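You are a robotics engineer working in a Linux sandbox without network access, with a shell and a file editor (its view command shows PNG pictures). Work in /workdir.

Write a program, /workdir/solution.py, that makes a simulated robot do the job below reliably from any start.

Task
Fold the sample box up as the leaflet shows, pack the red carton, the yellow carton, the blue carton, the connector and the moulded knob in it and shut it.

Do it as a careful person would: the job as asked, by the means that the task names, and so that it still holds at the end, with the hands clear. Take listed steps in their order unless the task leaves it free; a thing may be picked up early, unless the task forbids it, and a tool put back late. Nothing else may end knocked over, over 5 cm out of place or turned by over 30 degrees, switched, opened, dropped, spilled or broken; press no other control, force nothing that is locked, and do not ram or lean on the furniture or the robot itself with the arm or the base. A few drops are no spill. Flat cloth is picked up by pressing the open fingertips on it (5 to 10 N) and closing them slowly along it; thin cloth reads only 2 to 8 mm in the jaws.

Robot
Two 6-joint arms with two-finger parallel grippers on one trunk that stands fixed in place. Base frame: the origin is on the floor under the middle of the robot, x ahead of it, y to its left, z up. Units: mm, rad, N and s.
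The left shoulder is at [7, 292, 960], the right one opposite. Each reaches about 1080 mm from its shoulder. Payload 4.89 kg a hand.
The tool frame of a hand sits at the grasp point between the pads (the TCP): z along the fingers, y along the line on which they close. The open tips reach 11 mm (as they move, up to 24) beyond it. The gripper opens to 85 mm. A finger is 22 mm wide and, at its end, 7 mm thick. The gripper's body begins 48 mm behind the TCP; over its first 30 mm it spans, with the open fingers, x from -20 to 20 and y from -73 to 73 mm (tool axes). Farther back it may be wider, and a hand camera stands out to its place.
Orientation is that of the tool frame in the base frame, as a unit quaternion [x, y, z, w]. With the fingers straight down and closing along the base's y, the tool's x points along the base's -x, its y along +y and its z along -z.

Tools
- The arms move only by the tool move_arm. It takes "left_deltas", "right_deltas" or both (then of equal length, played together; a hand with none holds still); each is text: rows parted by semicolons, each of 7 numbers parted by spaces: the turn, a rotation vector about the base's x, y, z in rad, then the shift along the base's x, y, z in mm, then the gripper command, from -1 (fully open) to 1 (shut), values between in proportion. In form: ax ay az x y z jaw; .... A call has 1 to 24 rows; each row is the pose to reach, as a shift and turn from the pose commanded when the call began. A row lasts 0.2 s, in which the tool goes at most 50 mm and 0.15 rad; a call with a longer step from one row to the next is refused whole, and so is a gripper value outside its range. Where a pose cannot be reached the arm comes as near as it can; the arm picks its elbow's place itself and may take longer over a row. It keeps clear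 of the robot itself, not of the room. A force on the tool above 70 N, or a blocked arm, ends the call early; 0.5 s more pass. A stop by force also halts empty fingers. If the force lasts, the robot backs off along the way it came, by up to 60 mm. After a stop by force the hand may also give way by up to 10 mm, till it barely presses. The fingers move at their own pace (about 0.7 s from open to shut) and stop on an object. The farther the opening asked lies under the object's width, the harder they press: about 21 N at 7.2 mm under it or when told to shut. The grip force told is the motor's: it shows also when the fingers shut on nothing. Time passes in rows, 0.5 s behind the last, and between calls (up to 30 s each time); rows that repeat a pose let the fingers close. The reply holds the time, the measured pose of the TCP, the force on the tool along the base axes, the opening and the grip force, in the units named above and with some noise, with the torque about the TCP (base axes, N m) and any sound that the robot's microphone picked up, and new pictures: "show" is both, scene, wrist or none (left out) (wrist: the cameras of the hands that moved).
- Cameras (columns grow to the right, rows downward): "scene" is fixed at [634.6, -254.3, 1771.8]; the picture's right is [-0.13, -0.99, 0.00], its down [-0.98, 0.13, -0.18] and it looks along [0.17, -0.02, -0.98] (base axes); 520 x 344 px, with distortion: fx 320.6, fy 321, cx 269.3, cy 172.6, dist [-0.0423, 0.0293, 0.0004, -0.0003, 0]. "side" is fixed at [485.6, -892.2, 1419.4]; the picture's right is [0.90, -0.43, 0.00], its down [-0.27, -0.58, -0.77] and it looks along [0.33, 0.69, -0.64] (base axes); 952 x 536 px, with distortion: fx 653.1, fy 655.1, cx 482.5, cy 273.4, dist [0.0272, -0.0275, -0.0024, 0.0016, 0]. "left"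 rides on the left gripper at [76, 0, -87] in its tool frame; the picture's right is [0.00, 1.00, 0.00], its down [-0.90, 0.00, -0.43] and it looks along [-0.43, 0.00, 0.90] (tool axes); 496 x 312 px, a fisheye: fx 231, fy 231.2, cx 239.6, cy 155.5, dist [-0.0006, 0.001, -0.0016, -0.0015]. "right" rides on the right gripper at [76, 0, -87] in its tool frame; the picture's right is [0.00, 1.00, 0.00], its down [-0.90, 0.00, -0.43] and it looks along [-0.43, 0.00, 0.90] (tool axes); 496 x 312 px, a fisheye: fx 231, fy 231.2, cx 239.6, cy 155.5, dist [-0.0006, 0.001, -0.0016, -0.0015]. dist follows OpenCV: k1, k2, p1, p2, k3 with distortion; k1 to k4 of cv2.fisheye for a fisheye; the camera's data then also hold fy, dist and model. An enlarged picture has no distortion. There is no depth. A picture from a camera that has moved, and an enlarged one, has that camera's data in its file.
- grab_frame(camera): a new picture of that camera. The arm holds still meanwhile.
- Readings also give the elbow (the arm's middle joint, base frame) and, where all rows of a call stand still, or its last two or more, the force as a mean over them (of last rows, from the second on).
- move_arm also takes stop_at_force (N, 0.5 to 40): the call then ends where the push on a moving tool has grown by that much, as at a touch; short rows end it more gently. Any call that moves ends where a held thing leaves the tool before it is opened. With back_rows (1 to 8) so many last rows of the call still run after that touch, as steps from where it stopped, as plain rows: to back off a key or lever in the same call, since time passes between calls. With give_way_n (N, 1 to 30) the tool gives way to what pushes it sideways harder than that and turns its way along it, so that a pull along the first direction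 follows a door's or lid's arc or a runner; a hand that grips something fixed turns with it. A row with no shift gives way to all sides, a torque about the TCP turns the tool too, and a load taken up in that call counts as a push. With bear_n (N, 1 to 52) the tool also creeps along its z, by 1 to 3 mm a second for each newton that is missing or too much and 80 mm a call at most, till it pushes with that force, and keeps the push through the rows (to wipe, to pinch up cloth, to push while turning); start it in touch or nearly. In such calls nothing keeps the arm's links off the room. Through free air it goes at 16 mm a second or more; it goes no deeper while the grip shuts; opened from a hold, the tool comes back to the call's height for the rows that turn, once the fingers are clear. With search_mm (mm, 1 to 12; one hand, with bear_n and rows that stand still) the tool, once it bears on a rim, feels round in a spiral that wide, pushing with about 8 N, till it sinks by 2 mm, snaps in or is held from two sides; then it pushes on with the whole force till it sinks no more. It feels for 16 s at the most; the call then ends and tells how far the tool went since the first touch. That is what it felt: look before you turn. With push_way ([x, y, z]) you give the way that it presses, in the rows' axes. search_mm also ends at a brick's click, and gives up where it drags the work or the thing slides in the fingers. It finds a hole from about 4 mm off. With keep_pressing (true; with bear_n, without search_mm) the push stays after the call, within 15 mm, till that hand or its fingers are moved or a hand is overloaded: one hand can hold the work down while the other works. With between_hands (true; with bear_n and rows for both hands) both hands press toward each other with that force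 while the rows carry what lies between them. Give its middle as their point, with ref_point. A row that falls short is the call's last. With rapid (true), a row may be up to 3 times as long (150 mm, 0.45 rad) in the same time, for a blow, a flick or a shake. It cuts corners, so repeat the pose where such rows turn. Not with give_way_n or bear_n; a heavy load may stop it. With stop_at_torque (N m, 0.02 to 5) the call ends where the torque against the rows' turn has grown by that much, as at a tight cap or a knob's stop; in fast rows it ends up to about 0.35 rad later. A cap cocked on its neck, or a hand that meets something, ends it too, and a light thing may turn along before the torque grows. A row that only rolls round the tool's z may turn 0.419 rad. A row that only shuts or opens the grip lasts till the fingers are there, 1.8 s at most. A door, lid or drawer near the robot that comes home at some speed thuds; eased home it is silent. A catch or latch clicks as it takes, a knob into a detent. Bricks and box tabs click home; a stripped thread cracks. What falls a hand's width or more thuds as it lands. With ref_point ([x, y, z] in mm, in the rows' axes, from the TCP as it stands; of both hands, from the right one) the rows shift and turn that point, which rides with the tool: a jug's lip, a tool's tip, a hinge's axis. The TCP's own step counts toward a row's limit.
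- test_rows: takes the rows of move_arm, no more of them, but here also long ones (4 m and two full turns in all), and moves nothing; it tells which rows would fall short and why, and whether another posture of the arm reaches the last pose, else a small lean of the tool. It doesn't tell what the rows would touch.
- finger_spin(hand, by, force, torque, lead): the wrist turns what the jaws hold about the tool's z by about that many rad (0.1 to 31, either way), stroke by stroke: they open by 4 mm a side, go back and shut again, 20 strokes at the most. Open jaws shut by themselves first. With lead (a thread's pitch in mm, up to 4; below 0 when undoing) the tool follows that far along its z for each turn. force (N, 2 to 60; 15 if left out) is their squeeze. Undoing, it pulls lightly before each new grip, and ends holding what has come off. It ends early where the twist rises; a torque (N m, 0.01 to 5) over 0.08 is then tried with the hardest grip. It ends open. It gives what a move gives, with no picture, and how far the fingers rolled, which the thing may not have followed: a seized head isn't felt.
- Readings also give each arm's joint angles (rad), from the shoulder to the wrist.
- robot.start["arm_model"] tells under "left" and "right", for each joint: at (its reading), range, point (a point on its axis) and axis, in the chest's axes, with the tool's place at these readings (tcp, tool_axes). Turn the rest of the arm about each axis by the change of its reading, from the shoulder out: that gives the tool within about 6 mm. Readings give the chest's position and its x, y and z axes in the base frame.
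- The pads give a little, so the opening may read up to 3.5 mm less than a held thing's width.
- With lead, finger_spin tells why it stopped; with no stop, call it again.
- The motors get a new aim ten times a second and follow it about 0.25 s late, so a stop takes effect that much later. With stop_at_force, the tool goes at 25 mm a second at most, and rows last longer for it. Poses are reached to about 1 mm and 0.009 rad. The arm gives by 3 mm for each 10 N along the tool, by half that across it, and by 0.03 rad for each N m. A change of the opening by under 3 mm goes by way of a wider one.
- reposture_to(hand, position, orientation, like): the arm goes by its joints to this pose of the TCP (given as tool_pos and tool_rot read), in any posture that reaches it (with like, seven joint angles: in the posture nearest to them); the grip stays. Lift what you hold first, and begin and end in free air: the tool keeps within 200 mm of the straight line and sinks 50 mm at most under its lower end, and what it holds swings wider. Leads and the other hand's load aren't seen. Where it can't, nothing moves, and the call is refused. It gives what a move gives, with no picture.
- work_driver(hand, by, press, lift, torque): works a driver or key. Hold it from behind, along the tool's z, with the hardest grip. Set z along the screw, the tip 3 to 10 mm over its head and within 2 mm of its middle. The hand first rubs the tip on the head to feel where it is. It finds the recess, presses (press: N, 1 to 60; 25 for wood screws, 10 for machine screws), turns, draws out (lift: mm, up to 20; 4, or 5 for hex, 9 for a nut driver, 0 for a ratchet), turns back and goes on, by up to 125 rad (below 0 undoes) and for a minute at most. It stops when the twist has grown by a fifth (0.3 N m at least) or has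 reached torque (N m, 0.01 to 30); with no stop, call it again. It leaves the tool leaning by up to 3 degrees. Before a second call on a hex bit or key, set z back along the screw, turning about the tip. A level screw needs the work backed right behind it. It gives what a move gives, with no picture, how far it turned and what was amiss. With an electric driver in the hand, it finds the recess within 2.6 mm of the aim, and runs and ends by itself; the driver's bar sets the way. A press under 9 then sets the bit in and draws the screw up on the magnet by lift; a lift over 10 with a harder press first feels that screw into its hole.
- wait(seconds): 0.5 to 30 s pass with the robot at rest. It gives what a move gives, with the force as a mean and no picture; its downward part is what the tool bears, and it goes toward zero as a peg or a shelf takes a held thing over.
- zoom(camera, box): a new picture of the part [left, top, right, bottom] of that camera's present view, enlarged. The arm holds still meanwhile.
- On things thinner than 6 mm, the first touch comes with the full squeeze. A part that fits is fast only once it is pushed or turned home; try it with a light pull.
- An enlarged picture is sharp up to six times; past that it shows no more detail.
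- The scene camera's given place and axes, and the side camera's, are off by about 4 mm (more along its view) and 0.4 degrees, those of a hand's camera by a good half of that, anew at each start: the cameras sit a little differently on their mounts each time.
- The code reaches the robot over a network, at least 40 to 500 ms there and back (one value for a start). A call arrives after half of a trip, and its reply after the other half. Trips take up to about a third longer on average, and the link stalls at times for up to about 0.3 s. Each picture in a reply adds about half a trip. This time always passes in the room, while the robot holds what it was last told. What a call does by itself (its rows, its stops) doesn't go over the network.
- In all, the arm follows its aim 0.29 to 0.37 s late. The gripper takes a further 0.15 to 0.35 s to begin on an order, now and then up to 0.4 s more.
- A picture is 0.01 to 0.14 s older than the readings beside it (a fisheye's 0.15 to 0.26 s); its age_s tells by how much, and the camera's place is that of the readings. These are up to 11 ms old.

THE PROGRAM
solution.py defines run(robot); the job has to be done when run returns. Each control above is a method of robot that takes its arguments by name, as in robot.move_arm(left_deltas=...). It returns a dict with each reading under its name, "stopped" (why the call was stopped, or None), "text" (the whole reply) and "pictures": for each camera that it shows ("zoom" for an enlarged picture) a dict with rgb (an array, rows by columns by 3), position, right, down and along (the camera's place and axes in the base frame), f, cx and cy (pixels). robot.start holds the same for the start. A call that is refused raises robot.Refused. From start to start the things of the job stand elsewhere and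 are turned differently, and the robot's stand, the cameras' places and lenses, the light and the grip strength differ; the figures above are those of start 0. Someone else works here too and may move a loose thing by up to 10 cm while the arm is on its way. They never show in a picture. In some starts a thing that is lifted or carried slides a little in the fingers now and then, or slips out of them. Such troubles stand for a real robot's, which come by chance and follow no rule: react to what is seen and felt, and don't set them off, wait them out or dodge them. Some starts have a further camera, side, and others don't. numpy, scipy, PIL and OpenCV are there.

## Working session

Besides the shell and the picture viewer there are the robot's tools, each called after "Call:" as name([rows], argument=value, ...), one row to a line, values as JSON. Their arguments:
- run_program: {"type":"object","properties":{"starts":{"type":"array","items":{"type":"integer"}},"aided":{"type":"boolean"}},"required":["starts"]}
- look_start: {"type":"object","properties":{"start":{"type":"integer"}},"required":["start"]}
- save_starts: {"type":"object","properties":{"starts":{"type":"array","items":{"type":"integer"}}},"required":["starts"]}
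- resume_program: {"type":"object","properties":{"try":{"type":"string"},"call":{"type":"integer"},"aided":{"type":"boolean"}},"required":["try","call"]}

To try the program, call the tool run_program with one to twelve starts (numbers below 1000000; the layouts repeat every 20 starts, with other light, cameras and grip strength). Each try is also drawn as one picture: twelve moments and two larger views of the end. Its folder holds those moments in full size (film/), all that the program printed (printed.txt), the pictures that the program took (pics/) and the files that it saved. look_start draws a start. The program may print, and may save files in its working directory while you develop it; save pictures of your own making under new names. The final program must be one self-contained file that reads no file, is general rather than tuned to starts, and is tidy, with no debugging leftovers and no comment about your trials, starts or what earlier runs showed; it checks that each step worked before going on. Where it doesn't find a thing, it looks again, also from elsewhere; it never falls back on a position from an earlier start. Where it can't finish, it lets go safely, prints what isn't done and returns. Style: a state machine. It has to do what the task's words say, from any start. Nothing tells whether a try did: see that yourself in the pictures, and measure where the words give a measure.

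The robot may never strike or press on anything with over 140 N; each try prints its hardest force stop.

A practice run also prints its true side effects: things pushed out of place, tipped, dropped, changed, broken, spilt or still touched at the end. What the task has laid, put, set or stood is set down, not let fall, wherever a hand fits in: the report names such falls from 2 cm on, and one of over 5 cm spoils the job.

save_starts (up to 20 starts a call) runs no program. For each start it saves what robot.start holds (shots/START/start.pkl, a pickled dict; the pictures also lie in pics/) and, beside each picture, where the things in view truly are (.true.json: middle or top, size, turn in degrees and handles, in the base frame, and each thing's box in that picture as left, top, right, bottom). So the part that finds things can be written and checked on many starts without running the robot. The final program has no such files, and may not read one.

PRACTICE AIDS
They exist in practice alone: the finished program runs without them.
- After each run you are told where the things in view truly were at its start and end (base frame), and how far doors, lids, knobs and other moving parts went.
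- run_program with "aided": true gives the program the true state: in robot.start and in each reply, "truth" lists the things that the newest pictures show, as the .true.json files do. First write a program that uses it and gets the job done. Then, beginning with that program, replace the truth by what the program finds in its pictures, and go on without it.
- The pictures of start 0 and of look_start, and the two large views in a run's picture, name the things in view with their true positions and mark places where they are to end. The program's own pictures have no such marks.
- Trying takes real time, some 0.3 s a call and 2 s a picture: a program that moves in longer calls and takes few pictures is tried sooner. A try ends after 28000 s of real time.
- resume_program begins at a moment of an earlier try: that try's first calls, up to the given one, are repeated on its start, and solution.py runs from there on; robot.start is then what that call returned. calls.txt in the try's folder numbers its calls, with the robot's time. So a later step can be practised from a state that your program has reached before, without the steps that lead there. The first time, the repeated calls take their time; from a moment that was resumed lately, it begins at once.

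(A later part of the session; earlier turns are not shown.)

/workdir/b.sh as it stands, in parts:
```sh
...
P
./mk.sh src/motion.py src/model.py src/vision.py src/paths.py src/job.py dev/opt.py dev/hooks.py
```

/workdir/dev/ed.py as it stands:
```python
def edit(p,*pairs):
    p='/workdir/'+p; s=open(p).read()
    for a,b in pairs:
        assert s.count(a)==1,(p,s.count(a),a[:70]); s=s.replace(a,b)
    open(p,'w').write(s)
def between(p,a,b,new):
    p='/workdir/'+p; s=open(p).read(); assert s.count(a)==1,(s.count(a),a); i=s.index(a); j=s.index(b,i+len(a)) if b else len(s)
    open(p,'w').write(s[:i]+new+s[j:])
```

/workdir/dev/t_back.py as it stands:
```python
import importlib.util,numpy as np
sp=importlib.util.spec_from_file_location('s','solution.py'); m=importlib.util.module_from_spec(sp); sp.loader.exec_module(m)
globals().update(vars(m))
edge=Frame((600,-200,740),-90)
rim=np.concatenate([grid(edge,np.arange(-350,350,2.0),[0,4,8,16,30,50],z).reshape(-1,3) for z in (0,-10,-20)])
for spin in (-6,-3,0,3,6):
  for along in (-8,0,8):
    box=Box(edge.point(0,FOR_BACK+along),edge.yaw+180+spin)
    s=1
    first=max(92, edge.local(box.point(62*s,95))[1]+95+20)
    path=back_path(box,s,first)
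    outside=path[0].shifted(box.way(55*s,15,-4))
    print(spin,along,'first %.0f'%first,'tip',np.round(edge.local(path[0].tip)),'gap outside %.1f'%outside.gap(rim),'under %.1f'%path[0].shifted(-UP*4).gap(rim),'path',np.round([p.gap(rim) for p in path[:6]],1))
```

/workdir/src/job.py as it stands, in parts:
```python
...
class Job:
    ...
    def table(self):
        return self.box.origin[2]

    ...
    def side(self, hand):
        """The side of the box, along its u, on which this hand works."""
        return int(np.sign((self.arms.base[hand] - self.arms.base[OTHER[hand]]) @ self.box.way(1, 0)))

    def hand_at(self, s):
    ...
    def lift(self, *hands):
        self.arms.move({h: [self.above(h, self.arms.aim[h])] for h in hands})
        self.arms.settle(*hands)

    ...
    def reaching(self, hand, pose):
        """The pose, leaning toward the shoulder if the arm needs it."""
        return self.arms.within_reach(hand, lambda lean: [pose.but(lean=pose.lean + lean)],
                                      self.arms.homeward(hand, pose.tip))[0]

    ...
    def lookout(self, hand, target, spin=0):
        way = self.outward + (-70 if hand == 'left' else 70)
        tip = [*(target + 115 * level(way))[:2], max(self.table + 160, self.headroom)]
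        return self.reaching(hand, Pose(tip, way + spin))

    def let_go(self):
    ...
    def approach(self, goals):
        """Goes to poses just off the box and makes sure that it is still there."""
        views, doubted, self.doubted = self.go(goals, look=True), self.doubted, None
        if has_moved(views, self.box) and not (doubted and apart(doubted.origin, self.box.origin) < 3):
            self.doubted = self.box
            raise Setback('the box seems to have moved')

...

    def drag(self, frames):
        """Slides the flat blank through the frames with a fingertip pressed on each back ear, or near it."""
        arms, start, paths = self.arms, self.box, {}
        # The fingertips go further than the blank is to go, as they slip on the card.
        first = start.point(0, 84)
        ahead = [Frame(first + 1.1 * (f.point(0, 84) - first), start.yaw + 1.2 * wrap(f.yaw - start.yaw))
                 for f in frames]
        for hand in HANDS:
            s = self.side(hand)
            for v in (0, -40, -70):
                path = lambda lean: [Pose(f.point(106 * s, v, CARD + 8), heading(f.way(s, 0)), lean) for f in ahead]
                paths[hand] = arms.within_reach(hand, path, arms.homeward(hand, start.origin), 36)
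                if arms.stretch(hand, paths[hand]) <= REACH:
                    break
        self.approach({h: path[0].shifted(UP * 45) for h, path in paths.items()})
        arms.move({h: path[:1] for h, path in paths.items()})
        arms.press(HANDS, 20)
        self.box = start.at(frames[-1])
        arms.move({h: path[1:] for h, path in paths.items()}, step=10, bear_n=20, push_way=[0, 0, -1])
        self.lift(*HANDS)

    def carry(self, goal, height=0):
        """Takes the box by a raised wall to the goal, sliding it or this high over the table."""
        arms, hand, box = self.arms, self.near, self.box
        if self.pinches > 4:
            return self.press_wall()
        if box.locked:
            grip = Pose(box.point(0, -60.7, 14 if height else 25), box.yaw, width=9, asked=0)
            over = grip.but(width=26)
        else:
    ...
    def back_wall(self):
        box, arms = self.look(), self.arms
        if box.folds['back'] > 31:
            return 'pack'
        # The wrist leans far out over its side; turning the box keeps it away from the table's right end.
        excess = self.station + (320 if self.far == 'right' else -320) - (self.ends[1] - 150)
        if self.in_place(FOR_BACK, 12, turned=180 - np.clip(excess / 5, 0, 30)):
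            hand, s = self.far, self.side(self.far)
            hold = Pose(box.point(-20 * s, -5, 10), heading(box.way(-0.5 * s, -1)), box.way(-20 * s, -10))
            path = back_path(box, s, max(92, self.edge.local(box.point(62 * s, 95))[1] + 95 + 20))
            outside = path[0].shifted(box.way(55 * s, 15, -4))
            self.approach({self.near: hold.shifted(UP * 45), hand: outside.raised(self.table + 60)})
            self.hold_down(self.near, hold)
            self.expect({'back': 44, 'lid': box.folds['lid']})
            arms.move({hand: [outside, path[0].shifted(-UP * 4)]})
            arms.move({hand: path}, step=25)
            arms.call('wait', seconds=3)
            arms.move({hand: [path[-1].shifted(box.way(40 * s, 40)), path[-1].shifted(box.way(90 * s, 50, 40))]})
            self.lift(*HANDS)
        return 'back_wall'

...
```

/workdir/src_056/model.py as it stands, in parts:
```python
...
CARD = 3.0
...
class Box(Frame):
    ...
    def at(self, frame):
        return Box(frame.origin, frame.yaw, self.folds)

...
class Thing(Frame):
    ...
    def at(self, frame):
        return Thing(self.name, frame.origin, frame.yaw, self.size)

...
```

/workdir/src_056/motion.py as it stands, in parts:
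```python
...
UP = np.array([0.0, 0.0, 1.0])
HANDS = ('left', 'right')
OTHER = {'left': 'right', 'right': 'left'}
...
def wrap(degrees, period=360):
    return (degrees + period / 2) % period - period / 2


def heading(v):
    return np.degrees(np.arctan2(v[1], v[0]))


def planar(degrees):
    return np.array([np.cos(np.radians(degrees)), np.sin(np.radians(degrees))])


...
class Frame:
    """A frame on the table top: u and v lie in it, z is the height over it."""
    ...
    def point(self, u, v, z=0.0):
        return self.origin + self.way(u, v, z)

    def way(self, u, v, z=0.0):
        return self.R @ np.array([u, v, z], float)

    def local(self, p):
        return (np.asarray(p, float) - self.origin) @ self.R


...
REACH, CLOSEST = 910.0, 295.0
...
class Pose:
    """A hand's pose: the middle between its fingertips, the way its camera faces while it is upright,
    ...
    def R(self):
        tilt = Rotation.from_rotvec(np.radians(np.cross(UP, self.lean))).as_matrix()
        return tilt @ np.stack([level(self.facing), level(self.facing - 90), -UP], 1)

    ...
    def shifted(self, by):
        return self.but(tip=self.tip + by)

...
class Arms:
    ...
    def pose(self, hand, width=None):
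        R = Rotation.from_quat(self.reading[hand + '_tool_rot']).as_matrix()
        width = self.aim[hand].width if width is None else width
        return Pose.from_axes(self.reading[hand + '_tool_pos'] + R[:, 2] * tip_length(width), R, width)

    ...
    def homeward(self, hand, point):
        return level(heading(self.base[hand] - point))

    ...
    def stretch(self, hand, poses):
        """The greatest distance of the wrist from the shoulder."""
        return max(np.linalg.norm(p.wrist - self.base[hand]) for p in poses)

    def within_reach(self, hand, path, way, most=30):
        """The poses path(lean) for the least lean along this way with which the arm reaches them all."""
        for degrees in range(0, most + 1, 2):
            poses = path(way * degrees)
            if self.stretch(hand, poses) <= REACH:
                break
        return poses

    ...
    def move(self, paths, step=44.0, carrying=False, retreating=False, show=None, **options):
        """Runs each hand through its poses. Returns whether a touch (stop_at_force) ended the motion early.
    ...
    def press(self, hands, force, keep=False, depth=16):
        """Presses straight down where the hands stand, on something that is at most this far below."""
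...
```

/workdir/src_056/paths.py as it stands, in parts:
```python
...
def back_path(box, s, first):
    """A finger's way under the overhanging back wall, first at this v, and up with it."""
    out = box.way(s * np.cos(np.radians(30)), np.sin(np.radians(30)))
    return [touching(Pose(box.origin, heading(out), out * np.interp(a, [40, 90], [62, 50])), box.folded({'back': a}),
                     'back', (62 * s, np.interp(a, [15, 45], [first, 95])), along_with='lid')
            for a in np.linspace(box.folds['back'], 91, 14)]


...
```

```bash
cd /workdir && cat dev/x3.py | head -60; cat bx.sh; cat > /tmp/e.py <<'EOF'
exec(open('/workdir/dev/ed.py').read())
edit('src/motion.py',
('''        """The greatest distance of the wrist from the shoulder."""
        return max(np.linalg.norm(p.wrist - self.base[hand]) for p in poses)
''','''        """The greatest distance of the wrist from the shoulder, with what a lean takes from the arm's length."""
        return max(np.linalg.norm(p.wrist - self.base[hand]) + 70 * (1 + p.R[2, 2]) for p in poses)
'''))
edit('src/paths.py',
('''    out = box.way(s * np.cos(np.radians(30)), np.sin(np.radians(30)))
''','''    out = box.way(*planar(90 - 55 * s))
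'''))
edit('src/job.py',
('''        return int(np.sign((self.arms.base[hand] - self.arms.base[OTHER[hand]]) @ self.box.way(1, 0)))
''','''        return int(np.sign(self.edge.way(1 if hand == 'right' else -1, 0) @ self.box.way(1, 0)))
'''),
('''        return self.reaching(hand, Pose(tip, way + spin))
''','''        pose = self.reaching(hand, Pose(tip, way + spin))
        return pose.shifted(max(0, self.arms.stretch(hand, [pose]) - REACH) * self.arms.homeward(hand, pose.tip))
'''),
('''self.edge.local(box.point(62 * s, 95))[1] + 95 + 20))''','''self.edge.local(box.point(62 * s, 95))[1] + 95 + 24))'''),
('''            arms.move({hand: [outside, path[0].shifted(-UP * 4)]})
            arms.move({hand: path}, step=25)
''','''            arms.move({hand: [outside, path[0].shifted(-UP * 4)] + path}, step=25)
'''))
between('src/job.py','    def drag(self, frames):','    def carry(self, goal, height=0):','''    def drag(self, frames):
        """Slides the flat blank along the frames with two fingertips pressed on it, as far as they stay on the table.
        Each presses on its back ear or, where it does not reach that, further forward."""
        arms, start, paths = self.arms, self.box, {}
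        # The fingertips go further than the blank is to go, as they slip on the card.
        first = start.point(0, 84)
        ahead = [Frame(first + 1.1 * (f.point(0, 84) - first), start.yaw + 1.2 * wrap(f.yaw - start.yaw))
                 for f in frames]
        for hand in HANDS:
            s = self.side(hand)
            for u, v in ((106, 0), (106, -40), (106, -70), (106, -170), (50, -214)):
                path = lambda lean: [Pose(f.point(u * s, v, CARD + 8), heading(f.way(s, 0)), lean) for f in ahead]
                paths[hand] = arms.within_reach(hand, path, arms.homeward(hand, start.origin), 36)
                if arms.stretch(hand, paths[hand]) <= REACH:
                    break
        count = next((k for k in range(2, len(frames))
                      if min(self.edge.local(path[k].tip)[1] for path in paths.values()) < 10), len(frames))
        self.approach({h: path[0].shifted(UP * 45) for h, path in paths.items()})
        arms.move({h: path[:1] for h, path in paths.items()})
        arms.press(HANDS, 20)
        self.box = start.at(frames[count - 1])
        arms.move({h: path[1:count] for h, path in paths.items()}, step=10, bear_n=20, push_way=[0, 0, -1])
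        self.lift(*HANDS)

''')
EOF
python3 /tmp/e.py; sed -n '/def drag/,/def carry/p' src/job.py | tail -8; sed -i 's/+95+20)/+95+24)/' dev/t_back.py; ./mk.sh src/motion.py src/model.py src/vision.py src/paths.py src/job.py; python3 dev/t_back.py; cp solution_056.py solution.py; time N=2 OMP_NUM_THREADS=1 python3 dev/mock.py "[(k,*CENTRE[k],45*(k==2)) for k in range(20)]+[(k,590,y,45) for y in (-200,-250) for k in range(20)]" | sed 's/leaflet [^ ]* //; s/q5 [^ ]* //; s/trunk [^ ]* //; s/left_z [^ ]* //; s/arms -2(front) //' | cut -c1-200
```

```text
DONE=set()
def group(): 
    if 'g' not in OPT: OPT['g']=int(JOB[0].first_poses['right'].tip[0]//3)%2; log('## group',OPT['g'])
    return OPT['g']
def once(key):
    if key in DONE: return False
    DONE.add(key); log('## INJECT',key); return True
_mv=Arms.move
def _move(s,paths,step=44.0,*a,**k):
    st=OPT.get('was'); h=next(iter(paths))
    if len(paths)==1 and len(paths[h])>9 and st in('sides','ears','front_wall','lid_flaps','back_wall') and not k and not a and group()==1 and once('cut '+st):
        _mv(s,{h:paths[h][:int(len(paths[h])*0.7)]},step); raise Setback('injected')
    return _mv(s,paths,step,*a,**k)
Arms.move=_move
_look=Job.look
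def look(s):
    b=_look(s); st=OPT.get('was')
    if st in('sides','ears','front_wall','turn_round','back_wall','shut') and group()==0 and once('shift '+st):
        a=np.random.default_rng(COUNT[0]).uniform(0,360); s.place_box(b.at(Frame(b.origin+75*level(a),b.yaw+(a%30-15)))); s.last_look=s.arms.calls
    return s.box
Job.look=look
_cradle=lid_cradle
def lid_cradle(box,s,lid,tuck,*a):
    if group()==0 and 'bad tuck' not in DONE: tuck=min(tuck,70)
    return _cradle(box,s,lid,tuck,*a)
_pl=Job.press_lid
def press_lid(s,hand,box):
    if group()==0: once('bad tuck')
    elif once('no press'):
        s.expect({'back': 88, 'lid': 92, 'tuck': 86}); off=s.arms.aim[hand].shifted(UP*25)
        return s.arms.move({hand:[off,off.shifted(box.way(160*s.side(hand),0,100))]})
    _pl(s,hand,box)
Job.press_lid=press_lid
#!/bin/bash
# ./bx.sh "OPT dict" extra.py [state]
cd /workdir; ./b.sh "$1" "$3"; cat $2 >> solution.py; python3 -c "import ast;ast.parse(open('solution.py').read())"
        self.approach({h: path[0].shifted(UP * 45) for h, path in paths.items()})
        arms.move({h: path[:1] for h, path in paths.items()})
        arms.press(HANDS, 20)
        self.box = start.at(frames[count - 1])
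        arms.move({h: path[1:count] for h, path in paths.items()}, step=10, bear_n=20, push_way=[0, 0, -1])
        self.lift(*HANDS)

    def carry(self, goal, height=0):
-6 -8 first 105 tip [-73. -24. -40.] gap outside 0.0 under 0.0 path [ 0.   0.   0.   0.5  6.  11.4]
-6 0 first 113 tip [-73. -24. -40.] gap outside 0.0 under 0.0 path [ 0.   0.   0.   2.6  8.1 10.9]
-6 8 first 121 tip [-74. -24. -40.] gap outside 0.0 under 0.0 path [ 0.   0.   0.   4.9 10.2  5.7]
-3 -8 first 101 tip [-67. -24. -40.] gap outside 0.0 under 0.0 path [ 0.   0.   0.   0.2  5.1 10.7]
-3 0 first 109 tip [-68. -24. -40.] gap outside 0.0 under 0.0 path [ 0.   0.   0.   1.7  7.2 12.2]
-3 8 first 117 tip [-68. -24. -40.] gap outside 0.0 under 0.0 path [0.  0.  0.  3.9 9.3 8.9]
0 -8 first 98 tip [-62. -24. -40.] gap outside 3.4 under 0.0 path [ 0.   0.   2.2  4.9  7.  11.1]
0 0 first 106 tip [-62. -24. -40.] gap outside 3.4 under 0.0 path [ 0.   0.   2.5  3.7  6.5 11.6]
0 8 first 114 tip [-62. -24. -40.] gap outside 3.4 under 0.0 path [ 0.   0.   3.   3.3  8.4 11.8]
3 -8 first 95 tip [-57. -24. -40.] gap outside 10.2 under 0.0 path [ 0.   1.6  6.4  9.9 12.5 15.2]
3 0 first 103 tip [-57. -24. -40.] gap outside 10.1 under 0.0 path [ 0.   1.8  6.8  8.7  9.8 12.5]
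3 8 first 111 tip [-56. -24. -40.] gap outside 10.1 under 0.0 path [ 0.   2.   7.2  7.5  8.6 12.5]
6 -8 first 92 tip [-52. -24. -40.] gap outside 17.1 under 0.0 path [ 0.   5.5 10.6 14.8 18.2 20.8]
6 0 first 100 tip [-51. -24. -40.] gap outside 17.0 under 0.0 path [ 0.   5.7 11.  13.6 15.1 16.6]
6 8 first 108 tip [-50. -24. -40.] gap outside 17.0 under 0.0 path [ 0.   5.9 11.4 12.4 12.3 13.9]
 0 (590, -250, 0) done r st-54 room1 pack6 right_z 221(pack) table 6(back_) wx 373(lid_f)
 1 (590, -200, 0) done r st-24 room1 pack6 right_z 156(lid_f) table 6(back_) wx 373(lid_f)
 2 (590, -200, 45) done l st-4 room1 pack6 right_z 153(lid_f) table 7(sides) wx 336(turn_)
 3 (590, -200, 0) done r st-24 room1 pack6 right_z 156(lid_f) table 6(back_) wx 373(lid_f)
 4 (590, -300, 0) done r st-84 room1 pack6 table 6(back_) wx 373(lid_f)
 5 (590, -200, 0) done r st-34 room1 pack6 right_z 157(sides) table 6(back_) wx 373(lid_f)
 6 (590, -200, 0) done r st-24 room1 pack6 right_z 156(lid_f) table 6(back_) wx 373(lid_f)
 7 (590, -200, 0) done r st-4 room1 pack6 right_z 157(lid_f) table 6(back_) wx 373(lid_f)
 8 (590, -200, 0) done r st-34 room1 pack6 right_z 157(sides) table 6(back_) wx 373(lid_f)
 9 (640, -250, 0) done r st-114 room1 pack7 right_z 221(pack) table 6(back_) wx 410(find)
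10 (640, -250, 0) done r st-104 room2 pack6 table 6(back_) wx 416(turn_)
11 (590, -200, 0) done r st-24 room1 pack6 right_z 156(lid_f) table 6(back_) wx 373(lid_f)
12 (590, -250, 0) done r st-64 room1 pack6 right_z 221(pack) table 6(back_) wx 373(lid_f)
13 (590, -200, 0) done r st-4 room1 pack6 right_z 157(lid_f) table 6(back_) wx 373(lid_f)
14 (590, -200, 0) done r st-24 room1 pack6 right_z 156(lid_f) table 6(back_) wx 373(lid_f)
15 (590, -200, 0) done r st-4 room2 pack6 right_z 156(lid_f) table 6(back_) wx 373(lid_f)
16 (590, -200, 0) done r st-4 room1 pack6 right_z 157(lid_f) table 6(back_) wx 373(lid_f)
17 (590, -200, 0) done r st-14 room1 pack6 right_z 157(sides) table 6(back_) wx 373(lid_f)
18 (590, -200, 0) done r st-34 room1 pack6 right_z 157(sides) table 6(back_) wx 373(lid_f)
19 (590, -250, 0) done r st-24 room1 pack6 right_z 164(sides) table 6(back_) wx 373(lid_f)
 0 (590, -200, 45) done l st-4 room1 pack6 right_z 153(lid_f) table 7(sides) wx 336(turn_)
 1 (590, -200, 45) done l st-4 room2 pack6 right_z 153(lid_f) table 7(sides) wx 336(turn_)
 2 (590, -200, 45) done l st-4 room1 pack6 right_z 153(lid_f) table 7(sides) wx 336(turn_)
 3 (590, -200, 45) done l st-4 room1 pack6 right_z 153(lid_f) table 7(sides) wx 336(back_)
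 4 (590, -200, 45) done l st-4 room1 pack6 right_z 153(lid_f) table 7(sides) wx 336(turn_)
 5 (590, -200, 45) done l st-4 room1 pack7 right_z 153(lid_f) table 7(sides) wx 336(turn_)
 6 (590, -200, 45) done l st-4 room1 pack6 right_z 153(lid_f) table 7(sides) wx 336(turn_)
 7 (590, -200, 45) done l st-4 room1 pack6 right_z 153(lid_f) table 7(sides) wx 336(press)
 8 (590, -200, 45) done l st-4 room2 pack6 right_z 153(lid_f) table 7(sides) wx 336(press)
 9 (590, -200, 45) done l st-4 room1 pack6 right_z 153(lid_f) table 7(sides) wx 336(turn_)
10 (590, -200, 45) done l st-4 room2 pack6 right_z 153(lid_f) table 7(sides) wx 336(back_)
11 (590, -200, 45) done l st-4 room1 pack6 right_z 153(lid_f) table 7(sides) wx 336(press)
12 (590, -200, 45) done l st-4 room1 pack6 right_z 153(lid_f) table 7(sides) wx 336(front)
13 (590, -200, 45) done l st-4 room1 pack6 right_z 153(lid_f) table 7(sides) wx 336(turn_)
14 (590, -200, 45) done l st-4 room1 pack6 right_z 153(lid_f) table 7(sides) wx 336(turn_)
15 (590, -200, 45) done l st-4 room2 pack6 right_z 153(lid_f) table 7(sides) wx 336(turn_)
16 (590, -200, 45) done l st-4 room1 pack6 right_z 153(lid_f) table 7(sides) wx 336(front)
17 (590, -200, 45) done l st-4 room1 pack6 right_z 153(lid_f) table 7(sides) wx 336(back_)
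18 (590, -200, 45) done l st-4 room1 pack6 right_z 153(lid_f) table 7(sides) wx 336(turn_)
19 (590, -200, 45) done l st-4 room1 pack6 right_z 153(lid_f) table 7(sides) wx 336(turn_)
 0 (590, -250, 45) done l st-4 room1 pack7 right_z 157(lid_f) table 11(sides) wx 354(find)
 1 (590, -250, 45) done l st-24 room1 pack6 right_z 157(lid_f) table 8(lid_f) wx 354(find)
 2 (590, -250, 45) done l st-14 room1 pack6 right_z 157(sides) table 8(sides) wx 354(find)
 3 (590, -250, 45) done l st-4 room1 pack6 right_z 157(lid_f) table 11(sides) wx 354(find)
 4 (590, -250, 45) done l st-4 room1 pack7 right_z 157(lid_f) table 11(sides) wx 354(find)
 5 (590, -250, 45) done l st-4 room1 pack7 right_z 157(lid_f) table 11(sides) wx 354(find)
 6 (590, -250, 45) done l st-4 room1 pack6 right_z 157(lid_f) table 11(sides) wx 354(find)
 7 (590, -250, 45) done l st-4 room1 pack6 right_z 157(lid_f) table 11(sides) wx 354(find)
 8 (590, -250, 45) done l st-24 room1 pack7 right_z 157(lid_f) table 8(lid_f) wx 354(find)
 9 (590, -250, 45) done l st-4 room1 pack6 right_z 157(lid_f) table 11(sides) wx 354(find)
10 (590, -250, 45) done l st-4 room2 pack6 right_z 157(lid_f) table 11(sides) wx 354(find)
11 (590, -250, 45) done l st-4 room1 pack6 right_z 157(lid_f) table 11(sides) wx 354(find)
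12 (590, -250, 45) done l st-4 room1 pack6 right_z 157(lid_f) table 11(sides) wx 354(find)
13 (590, -250, 45) done l st-4 room1 pack6 right_z 157(lid_f) table 11(sides) wx 354(find)
14 (590, -250, 45) done l st-4 room1 pack6 right_z 157(lid_f) table 11(sides) wx 354(find)
15 (590, -250, 45) done l st-4 room2 pack6 right_z 157(lid_f) table 11(sides) wx 354(find)
16 (590, -250, 45) done l st-4 room1 pack6 right_z 157(lid_f) table 11(sides) wx 354(find)
17 (590, -250, 45) done l st-4 room1 pack7 right_z 157(lid_f) table 11(sides) wx 354(find)
18 (590, -250, 45) done l st-4 room1 pack6 right_z 157(lid_f) table 11(sides) wx 354(find)
19 (590, -250, 45) done l st-4 room1 pack8 right_z 157(lid_f) table 11(sides) wx 354(find)
real	2m28.587s
user	4m35.977s
sys	0m0.172s
```

```bash
cd /workdir && ls && cmp solution.py solution_056.py && echo same && wc -l solution.py src/*.py
```

```text
b.sh
bx.sh
dev
lg.sh
mk.sh
pics
runs
shots
solution.py
solution_056.py
src
src_041
src_042
src_044
src_047
src_055
src_056
start0
summ.py
same
  1603 solution.py
   744 src/job.py
   115 src/model.py
   278 src/motion.py
   115 src/paths.py
   354 src/vision.py
  3209 total
```

```bash
cd /workdir && cat mk.sh b.sh bx.sh lg.sh; ls dev; diff -r src src_056 | head -300
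```

```text
#!/bin/bash
cd /workdir; cat "$@" > solution.py; python3 -c "import ast;ast.parse(open('solution.py').read())"
#!/bin/bash
# ./b.sh "OPT dict" [state pickle to resume]
cd /workdir
python3 - "$1" "$2" > dev/opt.py <<'P'
import sys,os
print('OPT='+sys.argv[1])
if sys.argv[2]: print('OPT.update(call=%d,resume=%r)'%(int(os.path.basename(sys.argv[2])[1:4]),open(sys.argv[2],'rb').read()))
P
./mk.sh src/motion.py src/model.py src/vision.py src/paths.py src/job.py dev/opt.py dev/hooks.py
#!/bin/bash
# ./bx.sh "OPT dict" extra.py [state]
cd /workdir; ./b.sh "$1" "$3"; cat $2 >> solution.py; python3 -c "import ast;ast.parse(open('solution.py').read())"
#!/bin/bash
cd /workdir; for d in $(ls -d runs/*|tail -${1:-1}); do echo $d; python3 dev/brief.py $d/log.txt; done; date
brief.py
close.py
close2.py
close3.py
close4.py
data.py
dbg.py
e1.py
e10.py
e11.py
e12.py
e13.py
e14.py
e15.py
e16.py
e17.py
e18.py
e19.py
e2.py
e20.py
e3.py
e4.py
e5.py
e6.py
e7.py
e8.py
e9.py
ed.py
edge.py
endmont.py
geo.py
grip_view.py
hooks.py
layouts.py
lib.py
mock.py
mont.py
motion_old.py
ops.py
opt.py
rect.py
show.py
shutlog.py
t_back.py
t_edge.py
t_guard.py
t_lid.py
t_look.py
t_plan.py
t_push.py
t_survey.py
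t_things.py
t_wing.py
table.py
track.py
x1.py
x2.py
x3.py
x4.py
x511.py
diff -r src/job.py src_056/job.py
47c47
<         return int(np.sign(self.edge.way(1 if hand == 'right' else -1, 0) @ self.box.way(1, 0)))
---
>         return int(np.sign((self.arms.base[hand] - self.arms.base[OTHER[hand]]) @ self.box.way(1, 0)))
80,81c80
<         pose = self.reaching(hand, Pose(tip, way + spin))
<         return pose.shifted(max(0, self.arms.stretch(hand, [pose]) - REACH) * self.arms.homeward(hand, pose.tip))
---
>         return self.reaching(hand, Pose(tip, way + spin))
251,252c250
<         """Slides the flat blank along the frames with two fingertips pressed on it, as far as they stay on the table.
<         Each presses on its back ear or, where it does not reach that, further forward."""
---
>         """Slides the flat blank through the frames with a fingertip pressed on each back ear, or near it."""
260,261c258,259
<             for u, v in ((106, 0), (106, -40), (106, -70), (106, -170), (50, -214)):
<                 path = lambda lean: [Pose(f.point(u * s, v, CARD + 8), heading(f.way(s, 0)), lean) for f in ahead]
---
>             for v in (0, -40, -70):
>                 path = lambda lean: [Pose(f.point(106 * s, v, CARD + 8), heading(f.way(s, 0)), lean) for f in ahead]
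265,266d262
<         count = next((k for k in range(2, len(frames))
<                       if min(self.edge.local(path[k].tip)[1] for path in paths.values()) < 10), len(frames))
270,271c266,267
<         self.box = start.at(frames[count - 1])
<         arms.move({h: path[1:count] for h, path in paths.items()}, step=10, bear_n=20, push_way=[0, 0, -1])
---
>         self.box = start.at(frames[-1])
>         arms.move({h: path[1:] for h, path in paths.items()}, step=10, bear_n=20, push_way=[0, 0, -1])
492c488
<             path = back_path(box, s, max(92, self.edge.local(box.point(62 * s, 95))[1] + 95 + 24))
---
>             path = back_path(box, s, max(92, self.edge.local(box.point(62 * s, 95))[1] + 95 + 20))
497c493,494
<             arms.move({hand: [outside, path[0].shifted(-UP * 4)] + path}, step=25)
---
>             arms.move({hand: [outside, path[0].shifted(-UP * 4)]})
>             arms.move({hand: path}, step=25)
diff -r src/motion.py src_056/motion.py
194,195c194,195
<         """The greatest distance of the wrist from the shoulder, with what a lean takes from the arm's length."""
<         return max(np.linalg.norm(p.wrist - self.base[hand]) + 70 * (1 + p.R[2, 2]) for p in poses)
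---
>         """The greatest distance of the wrist from the shoulder."""
>         return max(np.linalg.norm(p.wrist - self.base[hand]) for p in poses)
diff -r src/paths.py src_056/paths.py
69c69
<     out = box.way(*planar(90 - 55 * s))
---
>     out = box.way(s * np.cos(np.radians(30)), np.sin(np.radians(30)))
```

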